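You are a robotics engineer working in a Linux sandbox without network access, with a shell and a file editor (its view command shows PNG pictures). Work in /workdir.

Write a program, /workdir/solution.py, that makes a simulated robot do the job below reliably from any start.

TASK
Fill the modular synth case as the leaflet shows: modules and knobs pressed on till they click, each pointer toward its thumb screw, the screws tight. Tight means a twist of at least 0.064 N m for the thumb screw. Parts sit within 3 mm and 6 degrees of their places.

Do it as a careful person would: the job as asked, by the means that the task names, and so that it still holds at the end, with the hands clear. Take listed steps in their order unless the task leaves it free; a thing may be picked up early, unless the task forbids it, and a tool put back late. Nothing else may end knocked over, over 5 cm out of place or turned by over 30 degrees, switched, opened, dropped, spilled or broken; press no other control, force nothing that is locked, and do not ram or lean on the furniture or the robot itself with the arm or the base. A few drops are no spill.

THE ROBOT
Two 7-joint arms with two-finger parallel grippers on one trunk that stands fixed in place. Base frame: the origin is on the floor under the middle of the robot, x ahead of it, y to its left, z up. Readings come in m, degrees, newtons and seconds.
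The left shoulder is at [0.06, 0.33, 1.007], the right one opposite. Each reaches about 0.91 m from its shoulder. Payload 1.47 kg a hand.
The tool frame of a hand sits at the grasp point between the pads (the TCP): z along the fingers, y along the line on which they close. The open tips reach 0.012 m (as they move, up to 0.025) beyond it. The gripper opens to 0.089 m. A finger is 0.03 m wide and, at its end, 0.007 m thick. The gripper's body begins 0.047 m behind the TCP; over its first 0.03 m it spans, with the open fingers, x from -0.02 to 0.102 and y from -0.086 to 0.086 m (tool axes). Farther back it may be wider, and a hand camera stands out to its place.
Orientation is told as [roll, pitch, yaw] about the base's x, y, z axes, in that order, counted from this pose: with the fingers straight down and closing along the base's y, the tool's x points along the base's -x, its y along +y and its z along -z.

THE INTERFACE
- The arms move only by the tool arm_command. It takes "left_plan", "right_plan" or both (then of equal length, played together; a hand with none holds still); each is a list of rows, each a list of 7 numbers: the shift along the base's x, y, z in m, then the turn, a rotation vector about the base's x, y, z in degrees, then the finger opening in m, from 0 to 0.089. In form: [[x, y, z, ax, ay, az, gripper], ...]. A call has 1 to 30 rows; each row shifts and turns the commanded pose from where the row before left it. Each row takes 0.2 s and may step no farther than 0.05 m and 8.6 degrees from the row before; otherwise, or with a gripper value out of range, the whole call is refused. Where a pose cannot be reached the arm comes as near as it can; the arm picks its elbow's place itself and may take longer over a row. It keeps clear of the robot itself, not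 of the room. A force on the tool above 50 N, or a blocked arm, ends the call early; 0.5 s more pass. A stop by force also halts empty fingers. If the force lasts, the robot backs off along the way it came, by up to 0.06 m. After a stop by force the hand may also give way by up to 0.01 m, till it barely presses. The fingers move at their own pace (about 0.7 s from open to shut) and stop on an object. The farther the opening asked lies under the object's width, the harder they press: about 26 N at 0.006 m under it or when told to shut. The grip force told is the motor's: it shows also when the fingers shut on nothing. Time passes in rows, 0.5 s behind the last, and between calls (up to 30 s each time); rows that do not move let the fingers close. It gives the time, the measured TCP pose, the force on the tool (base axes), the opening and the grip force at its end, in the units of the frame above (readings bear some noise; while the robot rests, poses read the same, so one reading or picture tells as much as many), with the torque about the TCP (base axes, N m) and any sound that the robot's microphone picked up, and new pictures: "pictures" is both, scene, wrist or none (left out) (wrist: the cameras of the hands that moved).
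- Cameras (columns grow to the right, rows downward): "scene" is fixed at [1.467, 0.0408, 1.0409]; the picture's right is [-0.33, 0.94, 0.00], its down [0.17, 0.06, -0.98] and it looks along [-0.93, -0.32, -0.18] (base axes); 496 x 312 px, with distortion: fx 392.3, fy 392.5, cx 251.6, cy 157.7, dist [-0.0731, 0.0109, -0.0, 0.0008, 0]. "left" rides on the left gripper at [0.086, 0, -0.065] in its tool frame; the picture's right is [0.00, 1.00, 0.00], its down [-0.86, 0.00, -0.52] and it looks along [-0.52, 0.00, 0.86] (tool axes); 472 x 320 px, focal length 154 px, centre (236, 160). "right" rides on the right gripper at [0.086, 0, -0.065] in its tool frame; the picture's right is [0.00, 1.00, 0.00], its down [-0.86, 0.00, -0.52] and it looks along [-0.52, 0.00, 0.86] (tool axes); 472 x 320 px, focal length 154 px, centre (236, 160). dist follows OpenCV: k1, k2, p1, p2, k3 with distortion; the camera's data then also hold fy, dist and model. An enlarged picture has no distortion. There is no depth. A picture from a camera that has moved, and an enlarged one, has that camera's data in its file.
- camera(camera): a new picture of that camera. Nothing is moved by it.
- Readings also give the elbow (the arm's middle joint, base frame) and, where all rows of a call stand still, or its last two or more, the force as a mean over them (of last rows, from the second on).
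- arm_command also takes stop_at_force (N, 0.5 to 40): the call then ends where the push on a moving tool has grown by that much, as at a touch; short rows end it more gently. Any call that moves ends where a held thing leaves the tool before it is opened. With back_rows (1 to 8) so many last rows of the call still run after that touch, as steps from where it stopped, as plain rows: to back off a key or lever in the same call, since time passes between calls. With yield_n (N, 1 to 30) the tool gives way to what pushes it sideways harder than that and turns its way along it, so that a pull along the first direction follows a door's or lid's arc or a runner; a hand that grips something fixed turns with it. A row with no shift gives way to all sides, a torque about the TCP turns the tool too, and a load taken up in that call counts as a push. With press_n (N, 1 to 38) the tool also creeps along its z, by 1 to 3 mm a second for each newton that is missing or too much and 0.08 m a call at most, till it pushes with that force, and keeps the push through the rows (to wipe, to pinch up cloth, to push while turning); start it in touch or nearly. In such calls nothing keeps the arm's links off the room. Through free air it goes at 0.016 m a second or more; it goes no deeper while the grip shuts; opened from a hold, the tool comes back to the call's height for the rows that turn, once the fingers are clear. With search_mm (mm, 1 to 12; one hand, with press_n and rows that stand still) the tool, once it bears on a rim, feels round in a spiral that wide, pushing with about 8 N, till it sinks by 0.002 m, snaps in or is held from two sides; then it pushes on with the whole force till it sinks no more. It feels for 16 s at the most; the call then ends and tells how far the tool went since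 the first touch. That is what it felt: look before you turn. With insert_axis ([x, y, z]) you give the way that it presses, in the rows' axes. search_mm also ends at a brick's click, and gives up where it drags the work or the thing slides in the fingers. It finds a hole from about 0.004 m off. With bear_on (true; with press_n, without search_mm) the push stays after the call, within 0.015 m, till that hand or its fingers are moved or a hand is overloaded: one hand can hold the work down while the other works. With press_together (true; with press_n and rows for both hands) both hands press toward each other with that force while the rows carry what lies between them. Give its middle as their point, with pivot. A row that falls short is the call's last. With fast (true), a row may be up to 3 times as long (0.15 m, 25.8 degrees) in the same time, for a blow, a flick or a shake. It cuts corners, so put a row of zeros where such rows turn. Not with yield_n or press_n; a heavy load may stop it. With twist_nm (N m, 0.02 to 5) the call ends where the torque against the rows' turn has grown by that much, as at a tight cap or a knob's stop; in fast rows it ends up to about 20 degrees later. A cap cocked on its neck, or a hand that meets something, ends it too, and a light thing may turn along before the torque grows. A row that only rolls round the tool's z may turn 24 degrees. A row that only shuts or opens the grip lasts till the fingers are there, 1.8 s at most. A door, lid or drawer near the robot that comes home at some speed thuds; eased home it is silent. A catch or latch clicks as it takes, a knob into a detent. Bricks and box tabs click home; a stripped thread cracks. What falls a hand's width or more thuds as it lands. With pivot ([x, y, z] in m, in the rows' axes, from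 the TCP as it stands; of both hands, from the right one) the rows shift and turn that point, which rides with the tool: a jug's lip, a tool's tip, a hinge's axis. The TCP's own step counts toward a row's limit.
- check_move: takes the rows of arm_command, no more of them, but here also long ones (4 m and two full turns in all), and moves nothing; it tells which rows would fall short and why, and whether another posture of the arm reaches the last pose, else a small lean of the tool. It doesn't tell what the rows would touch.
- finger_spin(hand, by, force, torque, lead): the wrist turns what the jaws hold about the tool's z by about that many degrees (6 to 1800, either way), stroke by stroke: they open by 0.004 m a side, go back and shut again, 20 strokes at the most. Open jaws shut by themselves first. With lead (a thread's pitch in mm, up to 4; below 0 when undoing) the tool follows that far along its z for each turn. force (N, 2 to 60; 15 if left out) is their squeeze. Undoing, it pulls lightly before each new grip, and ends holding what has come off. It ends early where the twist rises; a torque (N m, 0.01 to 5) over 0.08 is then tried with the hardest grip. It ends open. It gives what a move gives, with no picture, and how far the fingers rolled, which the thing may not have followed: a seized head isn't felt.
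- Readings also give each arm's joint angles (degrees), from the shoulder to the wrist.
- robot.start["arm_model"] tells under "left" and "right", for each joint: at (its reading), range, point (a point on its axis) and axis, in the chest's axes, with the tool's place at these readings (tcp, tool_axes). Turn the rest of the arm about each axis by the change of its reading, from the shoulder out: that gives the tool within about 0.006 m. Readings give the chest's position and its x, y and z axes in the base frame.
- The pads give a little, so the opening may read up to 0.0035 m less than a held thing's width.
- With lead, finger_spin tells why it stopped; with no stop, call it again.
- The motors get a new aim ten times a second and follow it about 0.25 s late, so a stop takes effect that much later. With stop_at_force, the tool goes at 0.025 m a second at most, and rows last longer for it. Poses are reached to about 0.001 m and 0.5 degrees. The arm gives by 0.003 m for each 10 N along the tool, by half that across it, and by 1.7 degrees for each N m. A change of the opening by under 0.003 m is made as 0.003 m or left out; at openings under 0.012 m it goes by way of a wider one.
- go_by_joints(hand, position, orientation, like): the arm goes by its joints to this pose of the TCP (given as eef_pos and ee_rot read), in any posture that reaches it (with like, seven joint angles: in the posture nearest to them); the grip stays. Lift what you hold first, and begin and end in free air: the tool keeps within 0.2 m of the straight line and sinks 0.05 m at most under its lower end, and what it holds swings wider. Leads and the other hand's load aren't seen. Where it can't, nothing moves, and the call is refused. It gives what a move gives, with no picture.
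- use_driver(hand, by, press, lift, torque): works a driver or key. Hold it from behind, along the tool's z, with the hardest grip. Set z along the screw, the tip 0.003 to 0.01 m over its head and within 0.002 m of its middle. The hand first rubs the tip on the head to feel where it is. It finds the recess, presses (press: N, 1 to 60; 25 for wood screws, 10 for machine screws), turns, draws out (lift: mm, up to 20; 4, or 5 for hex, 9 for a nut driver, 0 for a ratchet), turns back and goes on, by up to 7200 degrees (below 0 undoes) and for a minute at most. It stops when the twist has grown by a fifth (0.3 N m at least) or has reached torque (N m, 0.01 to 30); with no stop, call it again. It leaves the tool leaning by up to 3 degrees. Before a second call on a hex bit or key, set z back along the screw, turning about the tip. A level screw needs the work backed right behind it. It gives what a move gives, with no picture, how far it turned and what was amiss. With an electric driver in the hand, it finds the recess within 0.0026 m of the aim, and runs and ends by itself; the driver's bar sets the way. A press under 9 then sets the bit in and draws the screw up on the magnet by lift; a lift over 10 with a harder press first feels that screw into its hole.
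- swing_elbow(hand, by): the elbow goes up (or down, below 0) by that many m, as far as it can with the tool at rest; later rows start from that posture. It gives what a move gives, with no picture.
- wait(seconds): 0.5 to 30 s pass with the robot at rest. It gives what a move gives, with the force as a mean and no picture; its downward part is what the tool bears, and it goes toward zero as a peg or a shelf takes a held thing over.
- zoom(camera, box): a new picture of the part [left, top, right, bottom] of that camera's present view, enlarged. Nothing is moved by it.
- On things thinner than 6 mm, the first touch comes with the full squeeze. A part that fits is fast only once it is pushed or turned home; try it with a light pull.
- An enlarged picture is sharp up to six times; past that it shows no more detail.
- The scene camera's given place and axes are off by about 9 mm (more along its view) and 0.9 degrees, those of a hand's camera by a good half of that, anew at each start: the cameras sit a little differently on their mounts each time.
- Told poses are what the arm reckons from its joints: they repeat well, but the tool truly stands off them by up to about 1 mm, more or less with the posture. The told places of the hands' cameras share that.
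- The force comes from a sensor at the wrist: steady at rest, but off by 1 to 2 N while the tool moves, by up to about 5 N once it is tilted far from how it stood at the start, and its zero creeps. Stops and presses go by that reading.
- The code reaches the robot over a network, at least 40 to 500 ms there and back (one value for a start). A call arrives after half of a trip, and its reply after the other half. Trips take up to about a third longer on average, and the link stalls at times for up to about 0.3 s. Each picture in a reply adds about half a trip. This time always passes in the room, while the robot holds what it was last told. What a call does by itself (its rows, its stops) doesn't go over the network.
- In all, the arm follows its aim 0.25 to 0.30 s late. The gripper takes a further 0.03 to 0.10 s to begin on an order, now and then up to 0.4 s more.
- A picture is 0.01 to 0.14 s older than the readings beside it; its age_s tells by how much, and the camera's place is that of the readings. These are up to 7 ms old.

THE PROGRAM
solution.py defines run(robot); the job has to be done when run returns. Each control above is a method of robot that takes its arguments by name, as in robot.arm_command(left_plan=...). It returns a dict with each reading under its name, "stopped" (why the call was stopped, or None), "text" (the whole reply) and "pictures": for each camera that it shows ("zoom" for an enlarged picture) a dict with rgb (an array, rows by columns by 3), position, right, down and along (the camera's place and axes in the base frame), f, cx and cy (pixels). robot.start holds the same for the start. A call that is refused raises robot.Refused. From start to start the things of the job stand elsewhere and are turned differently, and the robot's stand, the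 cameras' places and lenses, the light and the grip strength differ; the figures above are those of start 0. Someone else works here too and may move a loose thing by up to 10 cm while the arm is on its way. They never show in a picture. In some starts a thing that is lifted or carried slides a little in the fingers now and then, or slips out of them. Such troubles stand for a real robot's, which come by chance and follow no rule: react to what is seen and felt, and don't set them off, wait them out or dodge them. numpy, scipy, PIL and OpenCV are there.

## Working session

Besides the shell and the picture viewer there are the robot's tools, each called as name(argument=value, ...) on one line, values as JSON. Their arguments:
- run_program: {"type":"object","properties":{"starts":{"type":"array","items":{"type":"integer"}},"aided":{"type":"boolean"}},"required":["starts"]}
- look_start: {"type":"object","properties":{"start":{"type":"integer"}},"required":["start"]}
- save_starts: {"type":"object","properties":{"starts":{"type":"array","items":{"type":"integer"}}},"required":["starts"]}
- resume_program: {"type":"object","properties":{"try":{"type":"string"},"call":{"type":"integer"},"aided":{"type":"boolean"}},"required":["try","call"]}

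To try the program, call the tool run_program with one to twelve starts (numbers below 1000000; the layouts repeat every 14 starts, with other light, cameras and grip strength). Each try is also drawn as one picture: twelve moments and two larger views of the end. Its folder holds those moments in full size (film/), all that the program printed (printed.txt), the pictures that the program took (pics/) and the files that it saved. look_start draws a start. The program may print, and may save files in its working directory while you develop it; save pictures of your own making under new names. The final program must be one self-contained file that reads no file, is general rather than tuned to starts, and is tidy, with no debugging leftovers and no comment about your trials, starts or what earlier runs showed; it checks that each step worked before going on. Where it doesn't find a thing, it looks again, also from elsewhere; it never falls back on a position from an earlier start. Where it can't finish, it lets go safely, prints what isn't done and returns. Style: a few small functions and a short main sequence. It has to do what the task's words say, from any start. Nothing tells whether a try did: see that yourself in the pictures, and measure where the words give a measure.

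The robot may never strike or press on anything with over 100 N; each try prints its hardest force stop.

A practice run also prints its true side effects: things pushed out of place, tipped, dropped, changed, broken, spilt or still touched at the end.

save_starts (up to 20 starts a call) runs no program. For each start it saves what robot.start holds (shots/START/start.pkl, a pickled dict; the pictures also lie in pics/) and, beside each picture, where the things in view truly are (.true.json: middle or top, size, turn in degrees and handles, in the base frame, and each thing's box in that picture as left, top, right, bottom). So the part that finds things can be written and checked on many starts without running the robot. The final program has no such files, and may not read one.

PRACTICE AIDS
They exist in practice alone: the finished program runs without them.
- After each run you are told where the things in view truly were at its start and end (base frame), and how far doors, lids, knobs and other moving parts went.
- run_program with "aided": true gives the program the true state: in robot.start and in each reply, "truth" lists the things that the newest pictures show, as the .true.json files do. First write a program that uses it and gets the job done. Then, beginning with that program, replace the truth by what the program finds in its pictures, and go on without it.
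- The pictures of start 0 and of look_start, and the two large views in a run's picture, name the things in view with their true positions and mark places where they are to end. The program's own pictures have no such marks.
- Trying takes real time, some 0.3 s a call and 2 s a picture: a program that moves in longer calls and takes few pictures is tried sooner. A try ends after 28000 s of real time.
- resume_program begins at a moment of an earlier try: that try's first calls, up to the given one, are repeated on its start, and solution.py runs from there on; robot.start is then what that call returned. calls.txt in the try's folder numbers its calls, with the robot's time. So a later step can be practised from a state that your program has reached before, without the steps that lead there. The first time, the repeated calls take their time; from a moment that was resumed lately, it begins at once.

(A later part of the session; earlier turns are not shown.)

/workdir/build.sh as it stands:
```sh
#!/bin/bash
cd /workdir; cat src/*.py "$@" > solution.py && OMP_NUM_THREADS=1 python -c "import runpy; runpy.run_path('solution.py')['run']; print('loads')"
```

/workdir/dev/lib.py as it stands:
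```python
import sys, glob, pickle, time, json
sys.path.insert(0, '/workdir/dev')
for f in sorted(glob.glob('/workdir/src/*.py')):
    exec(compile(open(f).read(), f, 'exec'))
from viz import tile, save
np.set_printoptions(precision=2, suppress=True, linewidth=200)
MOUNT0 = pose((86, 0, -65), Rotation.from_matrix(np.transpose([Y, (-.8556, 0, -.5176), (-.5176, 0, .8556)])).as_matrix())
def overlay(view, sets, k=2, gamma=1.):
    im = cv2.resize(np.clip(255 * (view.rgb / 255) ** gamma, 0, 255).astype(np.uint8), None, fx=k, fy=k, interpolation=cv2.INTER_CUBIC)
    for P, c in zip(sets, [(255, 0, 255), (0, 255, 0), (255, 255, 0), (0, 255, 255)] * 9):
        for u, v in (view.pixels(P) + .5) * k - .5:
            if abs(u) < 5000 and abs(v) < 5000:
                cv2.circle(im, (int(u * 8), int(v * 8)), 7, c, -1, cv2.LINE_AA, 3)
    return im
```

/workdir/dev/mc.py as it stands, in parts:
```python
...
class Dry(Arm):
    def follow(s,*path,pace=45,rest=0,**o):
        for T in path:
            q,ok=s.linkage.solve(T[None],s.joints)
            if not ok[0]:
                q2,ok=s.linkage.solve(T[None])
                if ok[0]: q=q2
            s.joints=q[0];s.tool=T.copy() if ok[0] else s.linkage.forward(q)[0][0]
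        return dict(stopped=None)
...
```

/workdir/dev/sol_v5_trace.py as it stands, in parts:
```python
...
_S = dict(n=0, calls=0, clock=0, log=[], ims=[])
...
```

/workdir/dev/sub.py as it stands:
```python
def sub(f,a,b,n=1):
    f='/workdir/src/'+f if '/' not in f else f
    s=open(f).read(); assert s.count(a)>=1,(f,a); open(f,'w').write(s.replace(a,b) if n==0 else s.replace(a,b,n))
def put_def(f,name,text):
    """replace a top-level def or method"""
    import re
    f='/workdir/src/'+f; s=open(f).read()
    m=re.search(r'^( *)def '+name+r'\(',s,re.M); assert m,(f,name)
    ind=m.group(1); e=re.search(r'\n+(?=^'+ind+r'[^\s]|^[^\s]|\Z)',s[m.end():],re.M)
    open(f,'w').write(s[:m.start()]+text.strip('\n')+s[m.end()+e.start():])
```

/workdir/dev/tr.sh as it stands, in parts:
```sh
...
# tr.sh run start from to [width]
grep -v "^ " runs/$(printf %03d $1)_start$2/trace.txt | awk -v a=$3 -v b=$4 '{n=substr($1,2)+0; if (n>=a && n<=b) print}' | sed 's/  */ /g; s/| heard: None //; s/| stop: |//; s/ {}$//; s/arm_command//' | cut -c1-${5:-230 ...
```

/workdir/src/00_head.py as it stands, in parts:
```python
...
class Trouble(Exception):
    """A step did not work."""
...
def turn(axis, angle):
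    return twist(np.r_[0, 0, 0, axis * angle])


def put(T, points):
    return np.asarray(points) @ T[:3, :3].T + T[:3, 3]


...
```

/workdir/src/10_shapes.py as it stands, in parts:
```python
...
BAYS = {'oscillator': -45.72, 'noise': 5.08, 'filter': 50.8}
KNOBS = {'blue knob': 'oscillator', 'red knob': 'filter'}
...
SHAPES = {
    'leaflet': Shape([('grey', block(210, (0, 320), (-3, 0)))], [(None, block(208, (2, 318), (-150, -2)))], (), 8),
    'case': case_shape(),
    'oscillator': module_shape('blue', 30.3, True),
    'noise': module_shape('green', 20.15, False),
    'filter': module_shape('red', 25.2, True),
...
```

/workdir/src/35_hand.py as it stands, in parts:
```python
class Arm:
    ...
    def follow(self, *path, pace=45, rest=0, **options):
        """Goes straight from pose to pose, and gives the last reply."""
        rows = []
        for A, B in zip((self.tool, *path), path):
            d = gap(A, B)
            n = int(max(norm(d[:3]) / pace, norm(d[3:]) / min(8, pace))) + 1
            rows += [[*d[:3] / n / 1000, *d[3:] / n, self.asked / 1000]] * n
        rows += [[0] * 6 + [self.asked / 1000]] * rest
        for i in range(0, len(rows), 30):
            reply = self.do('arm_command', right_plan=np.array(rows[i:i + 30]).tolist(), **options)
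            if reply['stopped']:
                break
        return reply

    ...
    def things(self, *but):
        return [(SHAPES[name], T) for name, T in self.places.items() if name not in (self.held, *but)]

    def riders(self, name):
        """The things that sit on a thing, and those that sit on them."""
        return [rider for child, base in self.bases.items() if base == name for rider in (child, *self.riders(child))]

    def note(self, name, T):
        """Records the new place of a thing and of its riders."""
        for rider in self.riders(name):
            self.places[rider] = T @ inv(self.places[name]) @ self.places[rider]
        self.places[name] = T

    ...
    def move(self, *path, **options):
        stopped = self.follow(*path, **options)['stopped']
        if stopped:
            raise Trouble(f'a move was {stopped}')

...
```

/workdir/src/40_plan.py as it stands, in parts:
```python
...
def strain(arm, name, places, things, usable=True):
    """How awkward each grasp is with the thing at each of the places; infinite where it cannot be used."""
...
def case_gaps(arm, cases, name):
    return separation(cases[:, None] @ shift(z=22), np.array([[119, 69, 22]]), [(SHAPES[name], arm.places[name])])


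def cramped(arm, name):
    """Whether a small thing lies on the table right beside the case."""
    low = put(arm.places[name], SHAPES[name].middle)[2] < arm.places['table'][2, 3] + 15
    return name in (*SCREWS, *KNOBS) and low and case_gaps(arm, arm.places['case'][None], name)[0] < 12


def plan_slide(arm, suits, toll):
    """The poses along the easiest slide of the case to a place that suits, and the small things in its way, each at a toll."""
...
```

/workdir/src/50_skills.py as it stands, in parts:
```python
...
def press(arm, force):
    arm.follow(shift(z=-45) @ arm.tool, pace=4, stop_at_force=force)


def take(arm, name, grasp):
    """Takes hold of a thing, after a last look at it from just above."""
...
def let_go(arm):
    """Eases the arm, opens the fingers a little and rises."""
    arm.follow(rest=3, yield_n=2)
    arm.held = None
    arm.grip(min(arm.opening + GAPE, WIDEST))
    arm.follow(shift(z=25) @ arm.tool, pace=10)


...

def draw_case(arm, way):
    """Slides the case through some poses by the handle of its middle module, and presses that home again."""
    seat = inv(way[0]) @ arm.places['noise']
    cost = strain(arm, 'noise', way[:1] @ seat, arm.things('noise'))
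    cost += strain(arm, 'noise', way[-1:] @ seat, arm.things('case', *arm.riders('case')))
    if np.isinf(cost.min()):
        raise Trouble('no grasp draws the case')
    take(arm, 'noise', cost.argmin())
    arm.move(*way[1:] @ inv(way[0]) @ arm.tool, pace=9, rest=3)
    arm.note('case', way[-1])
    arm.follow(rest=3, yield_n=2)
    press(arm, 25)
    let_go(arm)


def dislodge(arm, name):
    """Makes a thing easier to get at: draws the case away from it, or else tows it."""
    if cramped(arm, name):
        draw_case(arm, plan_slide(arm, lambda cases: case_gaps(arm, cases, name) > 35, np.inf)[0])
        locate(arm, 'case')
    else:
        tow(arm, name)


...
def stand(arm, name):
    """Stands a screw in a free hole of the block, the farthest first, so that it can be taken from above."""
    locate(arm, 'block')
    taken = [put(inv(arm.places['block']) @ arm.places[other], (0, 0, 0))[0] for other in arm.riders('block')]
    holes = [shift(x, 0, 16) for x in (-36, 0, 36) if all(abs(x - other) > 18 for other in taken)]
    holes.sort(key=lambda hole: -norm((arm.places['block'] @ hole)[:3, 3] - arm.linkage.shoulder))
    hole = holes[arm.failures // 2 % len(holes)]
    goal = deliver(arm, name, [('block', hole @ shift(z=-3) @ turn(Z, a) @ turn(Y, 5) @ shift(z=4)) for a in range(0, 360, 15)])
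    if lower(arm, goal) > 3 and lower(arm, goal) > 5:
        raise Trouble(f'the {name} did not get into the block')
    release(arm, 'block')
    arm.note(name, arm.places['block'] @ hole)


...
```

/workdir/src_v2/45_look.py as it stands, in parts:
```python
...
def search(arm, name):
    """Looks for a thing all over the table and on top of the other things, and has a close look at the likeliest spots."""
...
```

View /workdir/pics/a.png

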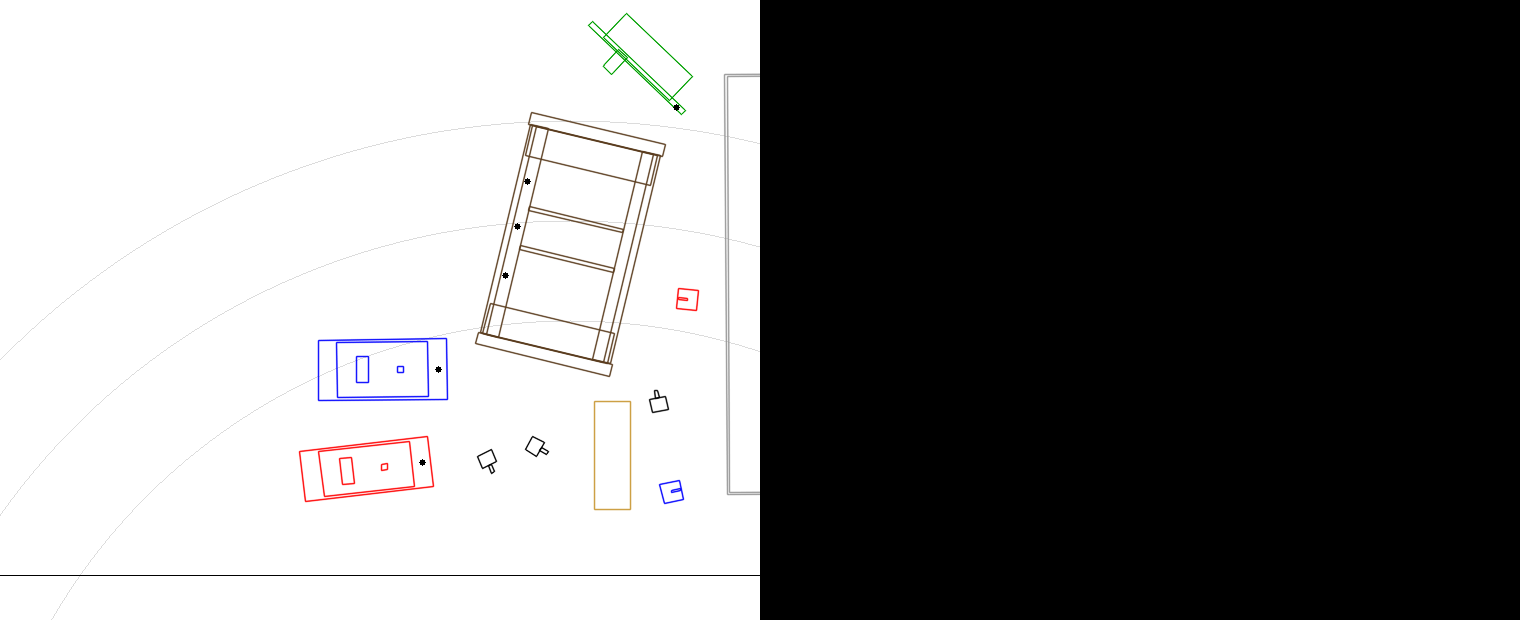

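```bash
cd /workdir/dev && python - <<'E'
from sub import *
put_def('40_plan.py','cramped','''
def cramped(arm, name):
    """Whether a thing lies on the table right beside the case; with a module that matters only where towing has failed."""
    low = put(arm.places[name], SHAPES[name].corners)[:, 2].min() < arm.places['table'][2, 3] + 5
    matters = arm.riders('case') and (name not in BAYS or arm.failures % 2)
    return low and matters and case_gaps(arm, arm.places['case'][None], name)[0] < SHAPES[name].radius
''')
put_def('50_skills.py','draw_case','''
def draw_case(arm, way):
    """Slides the case through some poses by the handle of the module nearest to its middle, and presses that home again."""
    name = min(BAYS.keys() & arm.riders('case'), key=lambda module: abs(BAYS[module]))
    seat = inv(way[0]) @ arm.places[name]
    cost = strain(arm, name, way[:1] @ seat, arm.things(name))
    cost += strain(arm, name, way[-1:] @ seat, arm.things('case', *arm.riders('case')))
    if np.isinf(cost.min()):
        raise Trouble('no grasp draws the case')
    take(arm, name, cost.argmin())
    arm.move(*way[1:] @ inv(way[0]) @ arm.tool, pace=9, rest=3)
    arm.note('case', way[-1])
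    arm.follow(rest=3, yield_n=2)
    press(arm, 25)
    let_go(arm)
''')
sub('50_skills.py',"case_gaps(arm, cases, name) > 35, np.inf)[0])","case_gaps(arm, cases, name) > SHAPES[name].radius + 22, np.inf)[0])")
sub('50_skills.py',"""[0] for other in arm.riders('block')]""","""[0] for other in set(arm.riders('block')) - {name}]""")
E
OMP_NUM_THREADS=1 python mc.py 20 21; cat /tmp/mc_a.txt /tmp/mc_b.txt | grep -c OK;  cat /tmp/mc_a.txt /tmp/mc_b.txt | grep "FAIL\|!\|Error" | cut -c1-200
```

```text
20 OK 111s or TOWx6 !the noise was taken anew too often DRAW15 or ne fr s3 s2 s1x2 DRAW4 ne s1 s2 s3 bb rb
42
20 FAIL 17s or TOWx6 !the noise was taken anew too often TOWx6 !the noise was taken anew too often TOWx6 !the noise was taken anew too often TOWx6 !the noise was taken anew too often TOWx6 !the noise 
```

```bash
cd /workdir/dev && cat > skew.py <<'E'


# ---- injected: knobs set on askew, holds doubted
_deliver, _check_hold, _K = deliver, check_hold, dict(seen=set())
def _rng(): return _K.setdefault('rng', np.random.default_rng(int(_time.time() * 1000) % 2 ** 31))
def deliver(arm, name, goals, usable=True):
    if name in KNOBS and goals[0][0] in BAYS and name not in _K['seen']:
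        _K['seen'].add(name); a = _rng().choice([-1, 1]) * _rng().uniform(5, 20)
        _S.setdefault('troubles', []).append(f"[{_S['calls']}] SKEW {a:.0f}")
        goals = [(b, T @ turn(Z, a)) for b, T in goals]
    return _deliver(arm, name, goals, usable)
def check_hold(arm):
    _check_hold(arm)
    key = 'hold ' + arm.held
    if key not in _K['seen'] and _rng().random() < .25:
        _K['seen'].add(key)
        _S.setdefault('troubles', []).append(f"[{_S['calls']}] DOUBT {arm.held} {arm.origin}")
        raise Trouble('doubt')
E
sleep 560; cat /tmp/mc_a.txt /tmp/mc_b.txt | grep -c OK;  cat /tmp/mc_a.txt /tmp/mc_b.txt | grep "FAIL\|!\|Error" | cut -c1-200
```

```text
70
20 FAIL 17s or TOWx6 !the noise was taken anew too often TOWx6 !the noise was taken anew too often TOWx6 !the noise was taken anew too often TOWx6 !the noise was taken anew too often TOWx6 !the noise 
36 FAIL 17s or TOWx6 !the noise was taken anew too often TOWx6 !the noise was taken anew too often TOWx6 !the noise was taken anew too often TOWx6 !the noise was taken anew too often TOWx6 !the noise 
```

```bash
sleep 500; cat /tmp/mc_a.txt /tmp/mc_b.txt | grep -c OK;  cat /tmp/mc_a.txt /tmp/mc_b.txt | grep "FAIL\|!\|Error\|TOW" | cut -c1-200
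```

```text
78
20 FAIL 17s or TOWx6 !the noise was taken anew too often TOWx6 !the noise was taken anew too often TOWx6 !the noise was taken anew too often TOWx6 !the noise was taken anew too often TOWx6 !the noise 
36 FAIL 17s or TOWx6 !the noise was taken anew too often TOWx6 !the noise was taken anew too often TOWx6 !the noise was taken anew too often TOWx6 !the noise was taken anew too often TOWx6 !the noise 
39 OK 77s or TOWx2 nex2 fr s3x2 s2x2 s1 DRAW14 ne s1 s2 s3 bb rb
46 OK 76s or TOW nex2 fr s3x2 s2x2 s1 rb DRAW19 ne s1 s2 s3 bb rb
54 OK 47s or TOW nex2 fr s3 s2 s1x3 s2 s3 bb rb
56 OK 78s or TOWx2 nex2 fr s3 s2x2 s1x3 s2 s3 bb rb
58 OK 51s or TOW nex3 fr s3 s2x2 s1x2 s2 s3 bb rb
61 OK 64s or TOW ne fr s3x2 s2 s1 DRAW10 ne s1 s2 s3 bb rb
76 OK 86s or TOW nex3 fr s3x2 s2x2 s1x2 s2 s3 bbx2 rb
78 OK 19s or TOWx3 nex3 fr s3 s2 s1x2 s2 s3 bb rb
79 OK 17s orx2 TOW nex2 fr s3 s2 s1x2 s2 s3 bb rb
83 OK 46s or nex2 fr TOW s3x2 s2 s1 DRAW8 ne s1 s2 s3 bb rb
```

```bash
cd /workdir/dev && OMP_NUM_THREADS=1 python mc.py 36 37; cd .. && ./build.sh dev/trace.py dev/skew.py
```

```text
36 OK 76s or TOWx6 !the noise was taken anew too often DRAW14 or TOW nex2 fr s3 s2 s1x2 DRAW5 ne s1 s2 s3 bb rb
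loads
```

run_program(starts=[712,713,714,715,716,717,718,719])

```text
start 712: the program ran to its end; ended at 2129 s after 1004 calls; force stops 0; side effects: none; picture: runs/047_start712/film.png
truly, at the start (base frame, m): modular synth case middle [0.806, -0.001, 0.752], turned -16.0 degrees; oscillator module middle [0.61, 0.059, 0.756], turned -5.0 degrees; noise module middle [0.758, -0.179, 0.75], turned -84.0 degrees; filter module middle [0.492, 0.068, 0.756], turned -27.0 degrees; thumb screw middle [0.619, -0.159, 0.738], turned -10.0 degrees; thumb screw middle [0.567, -0.109, 0.738], turned 11.0 degrees; thumb screw middle [0.633, -0.228, 0.738], turned -41.0 degrees; blue knob middle [0.431, -0.086, 0.738], turned 108.0 degrees; red knob middle [0.623, -0.094, 0.738], turned -123.0 degrees; screw block middle [0.525, -0.172, 0.738], turned 180.0 degrees; modular synth leaflet middle [0.69, -0.384, 0.863], turned 180.0 degrees
truly, at the end (base frame, m): modular synth case middle [0.583, 0.029, 0.752], turned -21.0 degrees; oscillator module middle [0.54, 0.046, 0.764], turned -21.0 degrees; noise module middle [0.588, 0.028, 0.764], turned -20.0 degrees; filter module middle [0.631, 0.012, 0.765], turned -21.0 degrees; thumb screw middle [0.56, 0.098, 0.773], turned 130.0 degrees; thumb screw middle [0.65, 0.064, 0.773], turned 131.0 degrees; thumb screw middle [0.608, 0.08, 0.773], turned 145.0 degrees; blue knob middle [0.546, 0.062, 0.782], turned -9.0 degrees; red knob middle [0.623, -0.094, 0.738], turned -123.0 degrees; screw block middle [0.525, -0.172, 0.738], turned 180.0 degrees; modular synth leaflet middle [0.69, -0.384, 0.863], turned 180.0 degrees
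Stopped, as the blue knob is no longer where it was. Not done: blue knob, red knob
{'oscillator': [-0.4, -0.4, -0.7], 'noise': [0.9, -0.7, 0.7], 'filter': [1.2, 1.1, 0.1], 'screw 1': [1.3, 0.3, -0.3], 'screw 2': [0.0, 0.7, 0.3], 'screw 3': [-1.2, -0.9, 0.5], 'blue knob': [1.0, 0.2, 15.9]}
troubles: ['[216] DOUBT noise table', '[216] doubt', '[368] DOUBT screw 3 table', '[368] doubt', '[453] DOUBT screw 2 table', '[453] doubt', '[555] DOUBT screw 1 table', '[555] doubt', '[603] the screw 1 is no longer where it was', '[849] SKEW 17', '[916] DOUBT blue knob oscillator', '[916] doubt', '[934] the blue knob is no longer where it was', '[950] the blue knob is no longer where it was', '[965] the blue knob is no longer where it was', '[983] the blue knob is no longer where it was', '[998] the blue knob is no longer where it was'] clock 2128.7 calls 1004
MB 577

start 713: the program ran to its end; ended at 1960 s after 957 calls; force stops 1, the hardest at 50 N; side effects: none; picture: runs/047_start713/film.png
truly, at the start (base frame, m): modular synth case middle [0.754, -0.237, 0.752], turned 5.0 degrees; oscillator module middle [0.585, -0.052, 0.756], turned -159.0 degrees; noise module middle [0.928, -0.292, 0.756], turned 168.0 degrees; filter module middle [0.463, -0.048, 0.756], turned 172.0 degrees; thumb screw middle [0.589, -0.324, 0.738], turned -157.0 degrees; thumb screw middle [0.483, -0.346, 0.738], turned -39.0 degrees; thumb screw middle [0.702, -0.03, 0.738], turned 175.0 degrees; blue knob middle [0.734, -0.345, 0.738], turned -174.0 degrees; red knob middle [0.425, -0.405, 0.738], turned 32.0 degrees; modular synth leaflet middle [0.692, -0.475, 0.863], turned -180.0 degrees; screw block middle [0.525, -0.272, 0.738], turned 180.0 degrees
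truly, at the end (base frame, m): modular synth case middle [0.71, -0.213, 0.752], turned 21.0 degrees; oscillator module middle [0.667, -0.23, 0.764], turned 21.0 degrees; noise module middle [0.714, -0.212, 0.764], turned 21.0 degrees; filter module middle [0.757, -0.196, 0.764], turned 21.0 degrees; thumb screw middle [0.647, -0.177, 0.773], turned 118.0 degrees; thumb screw middle [0.695, -0.159, 0.773], turned 112.0 degrees; thumb screw middle [0.737, -0.143, 0.773], turned 132.0 degrees; blue knob middle [0.66, -0.213, 0.781], turned 21.0 degrees; red knob middle [0.751, -0.179, 0.781], turned 21.0 degrees; screw block middle [0.525, -0.273, 0.738], turned -180.0 degrees; modular synth leaflet middle [0.692, -0.475, 0.863], turned -180.0 degrees
{'oscillator': [0.4, -0.3, -0.1], 'noise': [0.8, 0.3, 0.1], 'filter': [-0.3, 0.1, -0.2], 'screw 1': [1.7, 1.1, 0.3], 'screw 2': [1.4, 1.1, 0.1], 'screw 3': [0.9, 0.4, 0.5], 'blue knob': [0.6, -0.2, 0.6], 'red knob': [0.1, 0.6, 0.6]}
troubles: ['[143] DOUBT oscillator table', '[143] doubt', '[378] DOUBT screw 3 table', '[378] doubt', '[504] DOUBT screw 2 table', '[504] doubt', '[774] SKEW 12', '[798] DOUBT blue knob table', '[798] doubt', '[865] SKEW 11', '[886] DOUBT red knob table', '[886] doubt'] clock 1960.2 calls 957
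MB 538

start 714: the program ran to its end; ended at 1983 s after 937 calls; force stops 0; side effects: none; picture: runs/047_start714/film.png
truly, at the start (base frame, m): modular synth case middle [0.758, -0.198, 0.752], turned -63.0 degrees; oscillator module middle [0.587, -0.245, 0.756], turned -178.0 degrees; noise module middle [0.921, -0.282, 0.756], turned 174.0 degrees; filter module middle [0.479, -0.23, 0.756], turned -155.0 degrees; thumb screw middle [0.628, -0.421, 0.738], turned -29.0 degrees; thumb screw middle [0.679, -0.392, 0.738], turned 66.0 degrees; thumb screw middle [0.578, -0.42, 0.738], turned 106.0 degrees; blue knob middle [0.499, -0.454, 0.738], turned 6.0 degrees; red knob middle [0.422, -0.411, 0.738], turned -91.0 degrees; screw block middle [0.525, -0.372, 0.738], turned 180.0 degrees; modular synth leaflet middle [0.693, -0.582, 0.863], turned -180.0 degrees
truly, at the end (base frame, m): modular synth case middle [0.68, -0.189, 0.752], turned -64.0 degrees; oscillator module middle [0.66, -0.148, 0.764], turned -64.0 degrees; noise module middle [0.682, -0.194, 0.764], turned -63.0 degrees; filter module middle [0.702, -0.235, 0.764], turned -64.0 degrees; thumb screw middle [0.71, -0.124, 0.773], turned 118.0 degrees; thumb screw middle [0.732, -0.169, 0.773], turned 107.0 degrees; thumb screw middle [0.752, -0.21, 0.773], turned -29.0 degrees; blue knob middle [0.676, -0.14, 0.781], turned -64.0 degrees; red knob middle [0.718, -0.227, 0.782], turned -49.0 degrees; screw block middle [0.525, -0.372, 0.738], turned 180.0 degrees
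Stopped, as the red knob is no longer where it was. Not done: red knob
{'oscillator': [-0.7, 0.5, 0.1], 'noise': [-0.2, 0.0, 0.3], 'filter': [-0.2, 0.3, 0.6], 'screw 1': [0.9, -0.2, 0.6], 'screw 2': [1.2, 0.2, 0.3], 'screw 3': [1.3, -0.6, 2.0], 'blue knob': [1.1, 0.6, -0.1], 'red knob': [1.2, 0.2, 18.1]}
troubles: ['[87] DOUBT oscillator table', '[87] doubt', '[163] DOUBT noise table', '[163] doubt', '[288] the screw 3 is no longer where it was', '[385] DOUBT screw 3 table', '[385] doubt', '[692] SKEW -16', '[719] DOUBT blue knob table', '[719] doubt', '[786] SKEW 18', '[847] DOUBT red knob filter', '[847] doubt', '[866] the red knob is no longer where it was', '[882] the red knob is no longer where it was', '[899] the red knob is no longer where it was', '[915] the red knob is no longer where it was', '[930] the red knob is no longer where it was'] clock 1983.2 calls 937
MB 529

start 715: the program ran to its end; ended at 1524 s after 709 calls; force stops 0; side effects: none; picture: runs/047_start715/film.png
truly, at the start (base frame, m): modular synth case middle [0.744, -0.173, 0.752], turned -169.0 degrees; oscillator module middle [0.559, -0.117, 0.756], turned -179.0 degrees; noise module middle [0.93, -0.301, 0.756], turned -180.0 degrees; filter module middle [0.486, -0.121, 0.756], turned -180.0 degrees; thumb screw middle [0.475, -0.331, 0.738], turned 64.0 degrees; thumb screw middle [0.589, -0.328, 0.738], turned -140.0 degrees; thumb screw middle [0.528, -0.02, 0.738], turned -18.0 degrees; blue knob middle [0.772, -0.345, 0.738], turned -62.0 degrees; red knob middle [0.708, -0.346, 0.738], turned 49.0 degrees; screw block middle [0.525, -0.272, 0.738], turned 180.0 degrees; modular synth leaflet middle [0.69, -0.484, 0.863], turned 180.0 degrees
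truly, at the end (base frame, m): modular synth case middle [0.703, -0.169, 0.752], turned -175.0 degrees; oscillator module middle [0.749, -0.164, 0.764], turned -174.0 degrees; noise module middle [0.698, -0.169, 0.764], turned -175.0 degrees; filter module middle [0.653, -0.173, 0.764], turned -175.0 degrees; thumb screw middle [0.703, -0.225, 0.773], turned 97.0 degrees; thumb screw middle [0.754, -0.22, 0.773], turned 68.0 degrees; thumb screw middle [0.658, -0.229, 0.773], turned 111.0 degrees; blue knob middle [0.751, -0.182, 0.782], turned 167.0 degrees; red knob middle [0.708, -0.346, 0.738], turned 49.0 degrees; screw block middle [0.526, -0.272, 0.738], turned -180.0 degrees; modular synth leaflet middle [0.69, -0.484, 0.863], turned 180.0 degrees
Stopped, as the blue knob is no longer where it was. Not done: blue knob, red knob
{'oscillator': [-0.1, -0.0, 0.1], 'noise': [0.2, 0.3, 0.4], 'filter': [0.3, 0.1, 0.2], 'screw 1': [1.1, 0.4, 0.8], 'screw 2': [0.9, -0.3, 0.9], 'screw 3': [0.7, 0.6, 0.6], 'blue knob': [1.1, -0.2, -16.0]}
troubles: ['[368] DOUBT screw 1 block', '[368] doubt', '[483] DOUBT screw 3 block', '[483] doubt', '[533] SKEW -18', '[603] DOUBT blue knob oscillator', '[603] doubt', '[625] the blue knob is no longer where it was', '[644] the blue knob is no longer where it was', '[663] the blue knob is no longer where it was', '[683] the blue knob is no longer where it was', '[701] the blue knob is no longer where it was'] clock 1524.0 calls 709
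MB 606

start 716: the program ran to its end; ended at 1726 s after 884 calls; force stops 0; side effects: none; picture: runs/047_start716/film.png
truly, at the start (base frame, m): modular synth case middle [0.776, -0.121, 0.752], turned -180.0 degrees; oscillator module middle [0.617, 0.033, 0.756], turned -167.0 degrees; noise module middle [0.74, -0.263, 0.75], turned 90.0 degrees; filter module middle [0.502, 0.093, 0.756], turned -146.0 degrees; thumb screw middle [0.502, -0.28, 0.738], turned 21.0 degrees; thumb screw middle [0.606, -0.133, 0.738], turned -29.0 degrees; thumb screw middle [0.44, -0.231, 0.738], turned 97.0 degrees; blue knob middle [0.608, -0.268, 0.738], turned 128.0 degrees; red knob middle [0.57, -0.082, 0.738], turned 95.0 degrees; screw block middle [0.525, -0.222, 0.738], turned 180.0 degrees; modular synth leaflet middle [0.708, -0.43, 0.863], turned 179.0 degrees
truly, at the end (base frame, m): modular synth case middle [0.715, -0.147, 0.752], turned 172.0 degrees; oscillator module middle [0.76, -0.153, 0.764], turned 171.0 degrees; noise module middle [0.71, -0.146, 0.764], turned 171.0 degrees; filter module middle [0.665, -0.139, 0.764], turned 171.0 degrees; thumb screw middle [0.656, -0.195, 0.773], turned 97.0 degrees; thumb screw middle [0.752, -0.209, 0.773], turned 102.0 degrees; thumb screw middle [0.702, -0.201, 0.773], turned 84.0 degrees; blue knob middle [0.757, -0.171, 0.781], turned 171.0 degrees; red knob middle [0.662, -0.157, 0.782], turned 159.0 degrees; screw block middle [0.526, -0.223, 0.738], turned 179.0 degrees; modular synth leaflet middle [0.708, -0.43, 0.863], turned 179.0 degrees
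Stopped, as the red knob is no longer where it was. Not done: red knob
{'oscillator': [0.2, -0.2, -0.2], 'noise': [-0.5, 0.1, 0.4], 'filter': [0.1, -0.3, -0.0], 'screw 1': [0.3, -0.6, -0.9], 'screw 2': [1.1, 0.1, 0.3], 'screw 3': [0.9, -0.6, -0.1], 'blue knob': [1.0, 0.1, -1.5], 'red knob': [0.7, 0.4, -12.7]}
troubles: ['[78] DOUBT oscillator table', '[78] doubt', '[345] DOUBT screw 1 table', '[345] doubt', '[503] DOUBT screw 2 block', '[503] doubt', '[597] SKEW 13', '[615] DOUBT blue knob table', '[615] doubt', '[641] the blue knob is no longer where it was', '[727] SKEW -12', '[795] DOUBT red knob filter', '[795] doubt', '[814] the red knob is no longer where it was', '[830] the red knob is no longer where it was', '[846] the red knob is no longer where it was', '[860] the red knob is no longer where it was', '[876] the red knob is no longer where it was'] clock 1726.4 calls 884
MB 248

start 717: the program ran to its end; ended at 2295 s after 949 calls; force stops 0; side effects: none; picture: runs/047_start717/film.png
truly, at the start (base frame, m): modular synth case middle [0.741, -0.107, 0.752], turned 2.0 degrees; oscillator module middle [0.569, -0.068, 0.756], turned -177.0 degrees; noise module middle [0.71, -0.235, 0.75], turned 87.0 degrees; filter module middle [0.489, -0.065, 0.756], turned -176.0 degrees; thumb screw middle [0.832, -0.312, 0.738], turned -153.0 degrees; thumb screw middle [0.56, -0.341, 0.738], turned -165.0 degrees; thumb screw middle [0.471, -0.328, 0.738], turned -176.0 degrees; blue knob middle [0.441, -0.37, 0.738], turned 97.0 degrees; red knob middle [0.722, -0.298, 0.738], turned 63.0 degrees; screw block middle [0.525, -0.272, 0.738], turned 180.0 degrees; modular synth leaflet middle [0.69, -0.484, 0.863], turned 180.0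 degrees
truly, at the end (base frame, m): modular synth case middle [0.663, -0.122, 0.752], turned 1.0 degrees; oscillator module middle [0.617, -0.123, 0.764], turned 1.0 degrees; noise module middle [0.668, -0.122, 0.764], turned 2.0 degrees; filter module middle [0.713, -0.121, 0.764], turned 2.0 degrees; thumb screw middle [0.712, -0.065, 0.773], turned 137.0 degrees; thumb screw middle [0.616, -0.067, 0.773], turned 67.0 degrees; thumb screw middle [0.666, -0.066, 0.773], turned 143.0 degrees; blue knob middle [0.617, -0.105, 0.781], turned 2.0 degrees; red knob middle [0.713, -0.103, 0.781], turned 2.0 degrees; screw block middle [0.526, -0.272, 0.738], turned -180.0 degrees; modular synth leaflet middle [0.69, -0.484, 0.863], turned 180.0 degrees
{'oscillator': [0.2, 0.3, 0.4], 'noise': [-0.3, -0.6, 0.3], 'filter': [0.0, 0.5, 0.7], 'screw 1': [0.6, -0.1, 0.3], 'screw 2': [1.7, 0.5, 0.3], 'screw 3': [1.7, 0.6, 0.0], 'blue knob': [0.9, -1.0, 1.2], 'red knob': [0.9, 0.3, 0.9]}
troubles: ['[133] DOUBT noise table', '[133] doubt', '[257] DOUBT filter table', '[257] doubt', '[358] DOUBT screw 3 table', '[358] doubt', '[478] DOUBT screw 2 table', '[478] doubt', '[642] DOUBT screw 1 block', '[642] doubt', '[779] SKEW -16', '[801] DOUBT blue knob table', '[801] doubt', '[864] SKEW 10', '[880] DOUBT red knob table', '[880] doubt'] clock 2295.2 calls 949
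MB 562

start 718: the program ran to its end; ended at 1803 s after 846 calls; force stops 0; side effects: none; picture: runs/047_start718/film.png
truly, at the start (base frame, m): modular synth case middle [0.701, -0.111, 0.752], turned -88.0 degrees; oscillator module middle [0.571, -0.017, 0.756], turned -7.0 degrees; noise module middle [0.87, -0.128, 0.75], turned -143.0 degrees; filter module middle [0.455, -0.067, 0.756], turned -179.0 degrees; thumb screw middle [0.416, -0.309, 0.738], turned 3.0 degrees; thumb screw middle [0.444, -0.227, 0.738], turned 63.0 degrees; thumb screw middle [0.594, -0.159, 0.738], turned -13.0 degrees; blue knob middle [0.555, -0.234, 0.738], turned -62.0 degrees; red knob middle [0.601, -0.246, 0.738], turned -94.0 degrees; screw block middle [0.525, -0.172, 0.738], turned 180.0 degrees; modular synth leaflet middle [0.69, -0.384, 0.863], turned 180.0 degrees
truly, at the end (base frame, m): modular synth case middle [0.657, -0.099, 0.752], turned -74.0 degrees; oscillator module middle [0.644, -0.055, 0.764], turned -74.0 degrees; noise module middle [0.659, -0.103, 0.764], turned -73.0 degrees; filter module middle [0.672, -0.147, 0.764], turned -74.0 degrees; thumb screw middle [0.725, -0.131, 0.773], turned 111.0 degrees; thumb screw middle [0.712, -0.088, 0.773], turned 86.0 degrees; thumb screw middle [0.698, -0.039, 0.773], turned 106.0 degrees; blue knob middle [0.662, -0.05, 0.781], turned -72.0 degrees; red knob middle [0.689, -0.142, 0.781], turned -74.0 degrees; screw block middle [0.525, -0.172, 0.738], turned 180.0 degrees; modular synth leaflet middle [0.69, -0.384, 0.863], turned 180.0 degrees
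{'oscillator': [-0.3, 0.3, -0.3], 'noise': [0.0, 0.1, 0.3], 'filter': [0.2, -0.0, -0.6], 'screw 1': [0.9, 0.3, -0.1], 'screw 2': [0.3, 0.9, -0.7], 'screw 3': [0.7, 0.3, 0.7], 'blue knob': [0.5, 0.5, 1.2], 'red knob': [0.7, 0.4, 0.1]}
troubles: ['[256] DOUBT filter table', '[256] doubt', '[681] SKEW -10', '[705] DOUBT blue knob table', '[705] doubt', '[767] SKEW -11', '[783] DOUBT red knob table', '[783] doubt'] clock 1803.4 calls 846
MB 621

start 719: the program ran to its end; ended at 1826 s after 898 calls; force stops 0; side effects: none; picture: runs/047_start719/film.png
truly, at the start (base frame, m): modular synth case middle [0.702, -0.209, 0.752], turned -97.0 degrees; oscillator module middle [0.558, -0.258, 0.756], turned 178.0 degrees; noise module middle [0.906, -0.16, 0.75], turned 165.0 degrees; filter module middle [0.457, -0.199, 0.756], turned -157.0 degrees; thumb screw middle [0.438, -0.4, 0.738], turned 27.0 degrees; thumb screw middle [0.47, -0.304, 0.738], turned -146.0 degrees; thumb screw middle [0.729, -0.389, 0.738], turned 85.0 degrees; blue knob middle [0.49, -0.42, 0.738], turned 94.0 degrees; red knob middle [0.573, -0.455, 0.738], turned 151.0 degrees; screw block middle [0.525, -0.372, 0.738], turned 180.0 degrees; modular synth leaflet middle [0.69, -0.584, 0.863], turned 180.0 degrees
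truly, at the end (base frame, m): modular synth case middle [0.684, -0.21, 0.752], turned -98.0 degrees; oscillator module middle [0.69, -0.165, 0.764], turned -98.0 degrees; noise module middle [0.684, -0.215, 0.764], turned -97.0 degrees; filter module middle [0.678, -0.26, 0.764], turned -97.0 degrees; thumb screw middle [0.733, -0.268, 0.773], turned 94.0 degrees; thumb screw middle [0.739, -0.222, 0.773], turned 131.0 degrees; thumb screw middle [0.746, -0.172, 0.773], turned 98.0 degrees; blue knob middle [0.708, -0.167, 0.781], turned -98.0 degrees; red knob middle [0.696, -0.263, 0.781], turned -97.0 degrees; screw block middle [0.525, -0.372, 0.738], turned 180.0 degrees
{'oscillator': [-0.3, 0.6, 0.2], 'noise': [-0.1, 0.2, 0.7], 'filter': [0.0, 0.1, 0.2], 'screw 1': [0.5, 0.3, 0.2], 'screw 2': [0.7, -0.6, 0.6], 'screw 3': [1.0, -0.8, -1.2], 'blue knob': [0.8, 0.0, -0.2], 'red knob': [1.0, -0.1, 0.2]}
troubles: ['[115] DOUBT oscillator table', '[115] doubt', '[282] DOUBT filter table', '[282] doubt', '[392] DOUBT screw 2 table', '[392] doubt', '[479] DOUBT screw 1 table', '[479] doubt', '[700] SKEW 19', '[747] the blue knob did not click', '[798] SKEW 19', '[845] the red knob did not click'] clock 1825.7 calls 898
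MB 234
```

```bash
cd /workdir && awk -F'[][ ]' '$2>=870 && $2<=952' runs/047_start712/trace.txt | grep -v "SWING\|go_by" | sed 's/  */ /g; s/| heard: None //; s/arm_command//; s/ T \[[^]]*\]//; s/ q \[[^]]*\]//' | cut -c1-170; echo; grep -B12 -A5 "above 50\|force on the tool" runs/047_start713/trace.txt | grep -v "SWING\|go_by" | sed 's/  */ /g; s/| heard: None //; s/arm_command//; s/ T \[[^]]*\]//' | cut -c1-260
```

```text
[872 t1934] fit 198 blue knob held 0.97 [546. 62.6 812.8] d [-0. 0. -0.1 -0.1 0.6 0.1]
[874 t1937] fit 199 oscillator 0.92 [539.5 45.9 762.7] d [-0.4 0. 0. -0. -0. 0.1]
[875 t1937] fit 200 blue knob held 0.99 [546.5 62.5 804.3] d [-0. -0. 0.1 -0.1 0.2 -0.1]
[879 t1944] *  {'stop_at_force': 3} | stop: stopped in row 7 : touch F [-0.7, 1.3, 1.1] p [0.5458, 0.0627, 0.8] w 0.0196 {}
[879 t1944] let_go
[880 t1945] *  {'yield_n': 2} | stop: F [-0.7, 1.1, 0.7] p [0.5459, 0.0628, 0.8001] w 0.0196 {}
[887 t1955] *  {'stop_at_force': 3} | stop: stopped in row 5 : touch F [-0.6, 1.6, 1.0] p [0.546, 0.0628, 0.8146] w 0.0 {}
[888 t1957] *  {'stop_at_force': 18} | stop: stopped in row 5 : touch | heard: snap F [-0.8, 1.4, 0.8] p [0.546, 0.0638, 0.8134] w 0.0 {}
[888 t1957] let_go
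[889 t1958] *  {'yield_n': 2} | stop: F [-0.6, 1.1, 0.7] p [0.5455, 0.0631, 0.8136] w 0.0 {}
[891 t1961] sits_well blue knob
[891 t1961] locate case
[894 t1964] fit 201 case 0.92 [583.6 29.8 750.7] d [-0. 0.1 -0.2 0. 0. -0.1]
[894 t1964] locate blue knob
[896 t1968] fit 202 blue knob 0.82 [546.9 63. 779.8] d [ 1. 0.2 0. -0. 0. 15.9]
[896 t1968] recover
[897 t1969] let_go
[898 t1971] *  {'yield_n': 2} | stop: F [0.0, 2.0, 0.2] p [0.4934, 0.0203, 0.8799] w 0.0096 {}
[900 t1973] push_on blue knob
[900 t1973] bring_case
[900 t1973] locate case
[902 t1975] fit 203 case 0.93 [583.2 29.7 750.5] d [-0.4 -0. -0.3 0. 0. 0.1]
[902 t1975] locate blue knob
[904 t1978] fit 204 blue knob 0.85 [546.7 63. 779.5] d [ 0.1 0. 0. 0. -0. 0.3]
[904 t1978] plan blue knob w20 c0.75 t0@-59 > t0@-66 oscillator [545.5 62.8 798.6] True 1.2s
[910 t1988] fit 205 blue knob 0.89 [546.7 62.8 779.5] d [ 0.1 -0.2 0. -0. 0. -1.1]
[913 t1994] *  {} | stop: | heard: pop F [-0.3, 1.3, 0.4] p [0.5469, 0.0625, 0.8138] w 0.0199 {}
[916 t1996] fit 206 blue knob held 0.99 [545.4 63.2 812. ] d [-0. 0. 0.2 -0.4 0.2 0.2]
[916 t1996] !! TROUBLE doubt
[916 t1996] recover
[920 t2004] *  {'stop_at_force': 3} | stop: stopped in row 9 : touch F [-0.8, 1.7, 0.3] p [0.5458, 0.0624, 0.8081] w 0.0199 {}
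[920 t2004] let_go
[921 t2006] *  {'yield_n': 2} | stop: F [-1.0, 1.1, 0.4] p [0.5463, 0.0628, 0.8094] w 0.0199 {}
[923 t2008] push_on blue knob
[923 t2008] locate case
[927 t2014] fit 207 case 0.94 [583.2 29.3 750.6] d [-0. -0.5 0.1 -0. -0. 0.1]
[927 t2014] locate blue knob
[929 t2017] fit 208 blue knob 0.78 [546.1 62.4 789.2] d [ 0.4 0.4 -0. -0. 0. -3.1]
[929 t2017] plan blue knob w20 c0.75 t0@156 > t0@-68 oscillator [545.4 62.2 798.7] True 1.5s
[934 t2024] fit 209 blue knob 0.43 [545.5 61. 789.2] d [ -0.6 -1.4 0.1 -0. 0. -12.3]
[934 t2024] !! TROUBLE the blue knob is no longer where it was
[934 t2024] recover
[935 t2026] let_go
[936 t2027] *  {'yield_n': 2} | stop: F [-0.6, 1.6, 0.9] p [0.546, 0.0625, 0.8432] w 0.0293 {}
[938 t2030] push_on blue knob
[938 t2030] bring_case
[938 t2030] locate case
[941 t2034] fit 210 case 0.94 [583.2 29.6 750.8] d [ 0. 0.3 0.3 0. -0. 0.1]
[941 t2034] locate blue knob
[943 t2037] fit 211 blue knob 0.72 [546.3 62.5 789.4] d [ 0.2 -0.2 0. 0. 0. -0.1]
[943 t2037] plan blue knob w20 c0.75 t0@156 > t0@-53 oscillator [545.4 62.5 799. ] True 1.5s
[950 t2048] fit 212 blue knob 0.45 [545.9 62.2 789.5] d [-0.4 -0.4 0. 0. -0. -0.3]
[950 t2048] !! TROUBLE the blue knob is no longer where it was
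[950 t2048] recover
[951 t2050] let_go
[952 t2051] *  {'yield_n': 2} | stop: F [-0.5, 1.5, 0.6] p [0.5456, 0.0621, 0.8439] w 0.0293 {}

[295 t507] plan filter w12 c0.59 t10@172 > t10@5 case [ 803.1 -252.5 799. ] True 18.3s
[306 t534] fit 126 filter 0.84 [463.8 -47.9 754.5] d [ 0.6 -0.4 0. -0. 0. -0.1]
[319 t554] fit 127 filter held 0.88 [ 805.2 -232.7 831.2] d [ 0.4 -0. 0.6 0. -0.9 -0.1]
[321 t557] fit 128 case 0.92 [ 753.5 -236.8 751. ] d [-0.8 -0.2 -0.1 0. 0. -0.1]
[322 t557] fit 129 filter held 0.93 [ 805.4 -232.6 811.2] d [-0. -0.1 0.1 0.2 -0.1 -0.1]
[324 t562] *  {'stop_at_force': 3} | stop: stopped in row 10 : touch F [0.6, 0.2, -1.5] p [0.8029, -0.2524, 0.8049] w 0.012 q [9.0, 64.5, -6.9, 46.5, 6.7, 60.6, -1.2] {}
[325 t564] *  {'stop_at_force': 25} | stop: stopped in row 8 : touch F [-0.3, -0.4, 0.3] p [0.8037, -0.2521, 0.801] w 0.012 q [9.1, 64.3, -6.8, 47.6, 6.6, 59.2, -1.0] {}
[326 t571] *  {'press_n': 32, 'search_mm': 3, 'insert_axis': [0, 0, -1]} | stop: stopped in row 2 : it sank and bears again, or is held from two sides F [2.6, 0.1, 0.3] p [0.8009, -0.2528, 0.7993] w 0.012 q [9.4, 61.4, -6.6, 53.7, 6.6, 54.8, -1.1] {'the right 
[327 t573] *  {'stop_at_force': 32} | stop: stopped in row 8 : the force on the tool passed its limit at 50 N (the readings are from after the stop) | heard: snap F [-3.1, -0.6, 1.8] p [0.8019, -0.2529, 0.7967] w 0.012 q [9.2, 62.3, -6.5, 52.2, 6.4, 55.6, -1.0
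[327 t573] let_go q [ 9. 62. -6. 52. 6. 56. -1.]
[328 t574] *  {'yield_n': 2} | stop: F [-2.7, -0.6, 1.4] p [0.8019, -0.2529, 0.7967] w 0.012 q [9.2, 62.4, -6.5, 52.1, 6.4, 55.6, -1.0] {'stops so far': '1, the hardest at 50 N'}
[330 t577] sits_well filter q [ 9. 61. -7. 51. 6. 58. -1.]
[330 t577] locate case q [ 9. 61. -7. 51. 6. 58. -1.]
[335 t583] fit 130 case 0.93 [ 754.3 -236.7 750.9] d [ 0.9 0.1 -0.1 -0. 0. -0. ]
```

```bash
cd /workdir && grep "finger_spin\|fasten" runs/047_start714/trace.txt | sed 's/  */ /g; s/| heard: None //; s/ q \[[^]]*\]//' | cut -c1-420; awk -F'[][ ]' '$2>=715 && $2<=775' runs/047_start719/trace.txt | grep -v "SWING\|go_by" | sed 's/  */ /g; s/| heard: None //; s/arm_command//; s/ T \[[^]]*\]//; s/ q \[[^]]*\]//' | cut -c1-170
```

```text
[533 t950] fasten screw 1
[593 t1104] * finger_spin {'hand': 'right', 'by': 1800, 'lead': 0.7, 'torque': 0.1} | stop: F [-0.1, -0.1, -0.2] T [0.02, -0.03, 0.02] p [0.7096, -0.1229, 0.7994] w 0.0247 {'fingers rolled': 1030.0, 'strokes': 7}
[594 t1173] * finger_spin {'hand': 'right', 'by': 1800, 'lead': 0.7, 'torque': 0.1} | stop: F [-0.2, -0.3, 0.3] T [0.06, -0.04, 0.03] p [0.7105, -0.1227, 0.7962] w 0.0247 {'fingers rolled': 1080.0, 'strokes': 7}
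[595 t1192] * finger_spin {'hand': 'right', 'by': 1800, 'lead': 0.7, 'torque': 0.1} | stop: the twist at the wrist rose to the torque asked for F [-0.1, -0.2, -0.1] T [0.05, -0.02, 0.03] p [0.7104, -0.1227, 0.7959] w 0.0247 {'fingers rolled': 1.0, 'strokes': 2}
[605 t1206] fasten screw 2
[634 t1307] * finger_spin {'hand': 'right', 'by': 1800, 'lead': 0.7, 'torque': 0.1} | stop: F [0.0, -0.2, -0.1] T [0.05, -0.01, 0.03] p [0.7326, -0.168, 0.799] w 0.0247 {'fingers rolled': 1030.0, 'strokes': 7}
[635 t1383] * finger_spin {'hand': 'right', 'by': 1800, 'lead': 0.7, 'torque': 0.1} | stop: the twist at the wrist rose to the torque asked for F [-0.1, 0.0, -0.1] T [0.02, -0.03, 0.03] p [0.7328, -0.1678, 0.796] w 0.0247 {'fingers rolled': 1029.0, 'strokes': 8}
[647 t1401] fasten screw 3
[676 t1503] * finger_spin {'hand': 'right', 'by': 1800, 'lead': 0.7, 'torque': 0.1} | stop: F [-0.2, -0.2, 0.3] T [0.05, -0.04, 0.02] p [0.7529, -0.2092, 0.7996] w 0.0247 {'fingers rolled': 1030.0, 'strokes': 7}
[677 t1562] * finger_spin {'hand': 'right', 'by': 1800, 'lead': 0.7, 'torque': 0.1} | stop: F [0.1, -0.2, 0.2] T [0.06, 0.0, 0.03] p [0.7531, -0.2089, 0.7978] w 0.0247 {'fingers rolled': 900.0, 'strokes': 6}
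[678 t1586] * finger_spin {'hand': 'right', 'by': 1800, 'lead': 0.7, 'torque': 0.1} | stop: the twist at the wrist rose to the torque asked for F [-0.1, -0.3, 0.2] T [0.07, -0.03, 0.02] p [0.7529, -0.2084, 0.7972] w 0.0247 {'fingers rolled': 132.0, 'strokes': 3}
[724 t1578] fit 191 blue knob held 0.89 [ 707.3 -168.3 812.7] d [ 0.1 0. -0.4 -0.1 -0.3 0.2]
[726 t1579] fit 192 oscillator 0.84 [ 690.4 -165.6 762.7] d [ 0.8 -0.3 -0.1 -0. -0. 0. ]
[727 t1579] fit 193 blue knob held 0.92 [ 708. -167.5 803.8] d [ 0.1 -0. 0.1 -0.2 -0.2 0.4]
[729 t1583] *  {'stop_at_force': 3} | stop: stopped in row 7 : touch F [-0.1, 0.0, 0.9] p [0.7086, -0.1672, 0.8014] w 0.0199 {}
[729 t1583] let_go
[730 t1584] *  {'yield_n': 2} | stop: F [-0.2, -0.4, 0.5] p [0.7086, -0.1672, 0.8014] w 0.0199 {}
[741 t1601] *  {'stop_at_force': 3} | stop: stopped in row 5 : touch F [0.2, -0.6, 0.8] p [0.7092, -0.1671, 0.8149] w 0.0 {}
[742 t1602] *  {'stop_at_force': 18} | stop: stopped in row 5 : touch F [0.2, -0.6, 1.0] p [0.7093, -0.1671, 0.8149] w 0.0 {}
[743 t1604] *  {'stop_at_force': 26} | stop: stopped in row 6 : touch F [-0.1, -1.1, 1.2] p [0.7091, -0.1673, 0.8131] w 0.0 {}
[744 t1606] *  {'stop_at_force': 34} | stop: stopped in row 8 : touch F [-0.9, -0.9, 2.5] p [0.7101, -0.1666, 0.8135] w 0.0 {}
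[744 t1606] let_go
[745 t1608] *  {'yield_n': 2} | stop: F [1.2, -0.2, 2.6] p [0.709, -0.167, 0.8135] w 0.0 {}
[747 t1610] !! TROUBLE the blue knob did not click
[747 t1610] recover
[748 t1611] let_go
[749 t1612] *  {'yield_n': 2} | stop: F [0.2, -0.7, 0.3] p [0.7088, -0.1665, 0.8376] w 0.008 {}
[751 t1615] push_on blue knob
[751 t1615] bring_case
[751 t1615] locate case
[755 t1620] fit 194 case 0.93 [ 684.4 -209.7 750.7] d [ 0.2 0.1 -0.2 0. -0. 0.1]
[755 t1620] locate blue knob
[757 t1622] fit 195 blue knob 0.90 [ 708.1 -167. 781.6] d [-0.6 -0.1 -0. -0. -0. 0.8]
[757 t1622] plan blue knob w20 c0.75 t0@113 > t0@43 oscillator [ 708.4 -167.8 798.8] True 0.9s
[762 t1629] fit 196 blue knob 0.86 [ 709.2 -166.8 781.6] d [ 1.1 0.1 -0. -0. 0. 0. ]
[769 t1638] fit 197 blue knob held 0.94 [ 708.2 -167.7 812.4] d [-0.1 -0. -0.3 0. -0.3 0.4]
[771 t1640] fit 198 oscillator 0.89 [ 689.8 -164.6 762.6] d [-0.8 0.9 0.1 -0. 0. -0.2]
[772 t1640] fit 199 blue knob held 0.89 [ 708.4 -167.5 803.9] d [-0. 0. -0. 0.2 0.1 -0. ]
[774 t1643] *  {'stop_at_force': 3} | stop: stopped in row 4 : touch F [1.1, -0.9, 0.1] p [0.7083, -0.1672, 0.8126] w 0.0199 {}
[775 t1650] *  {'press_n': 10, 'search_mm': 3, 'insert_axis': [0, 0, -1]} | stop: stopped in row 2 : it sank and bears again, or is held from two sides F [0.0, -0.9, 1.7]
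[775 t1650] let_go
```

```bash
cd /workdir && python - <<'E'
import glob,re,collections
C=collections.Counter()
for f in sorted(glob.glob('runs/03[3-9]*/trace.txt')+glob.glob('runs/04*/trace.txt')):
    kind=None
    for l in open(f):
        m=re.search(r'\] (plug_in|push_on|fasten|draw_case|stand)',l)
        if m: kind=m.group(1)
        if 'heard: snap' in l or 'passed its limit' in l:
            o=re.search(r"\{[^}]*\}",l).group(0)
            C[kind,o[:32],'limit' if 'passed its limit' in l else '']+=1
for k,v in sorted(C.items(),key=str): print(k,v)
E
grep -h "finger_spin" runs/04[2-7]*/trace.txt | grep -o "rose to the torque.*fingers rolled': [0-9.-]*, 'strokes': [0-9]*" | wc -l
```

```text
('draw_case', "{'stop_at_force': 18}", '') 4
('draw_case', "{'stop_at_force': 26}", '') 1
('plug_in', "{'press_n': 25, 'search_mm': 3, ", '') 18
('plug_in', "{'press_n': 32, 'search_mm': 3, ", '') 97
('plug_in', "{'press_n': 32, 'search_mm': 3, ", 'limit') 1
('plug_in', "{'press_n': 38, 'search_mm': 3, ", '') 1
('plug_in', "{'stop_at_force': 25}", '') 219
('plug_in', "{'stop_at_force': 32}", '') 24
('plug_in', "{'stop_at_force': 32}", 'limit') 1
('push_on', "{'press_n': 10, 'search_mm': 3, ", '') 3
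('push_on', "{'stop_at_force': 18}", '') 46
('push_on', "{'stop_at_force': 26}", '') 97
167
```

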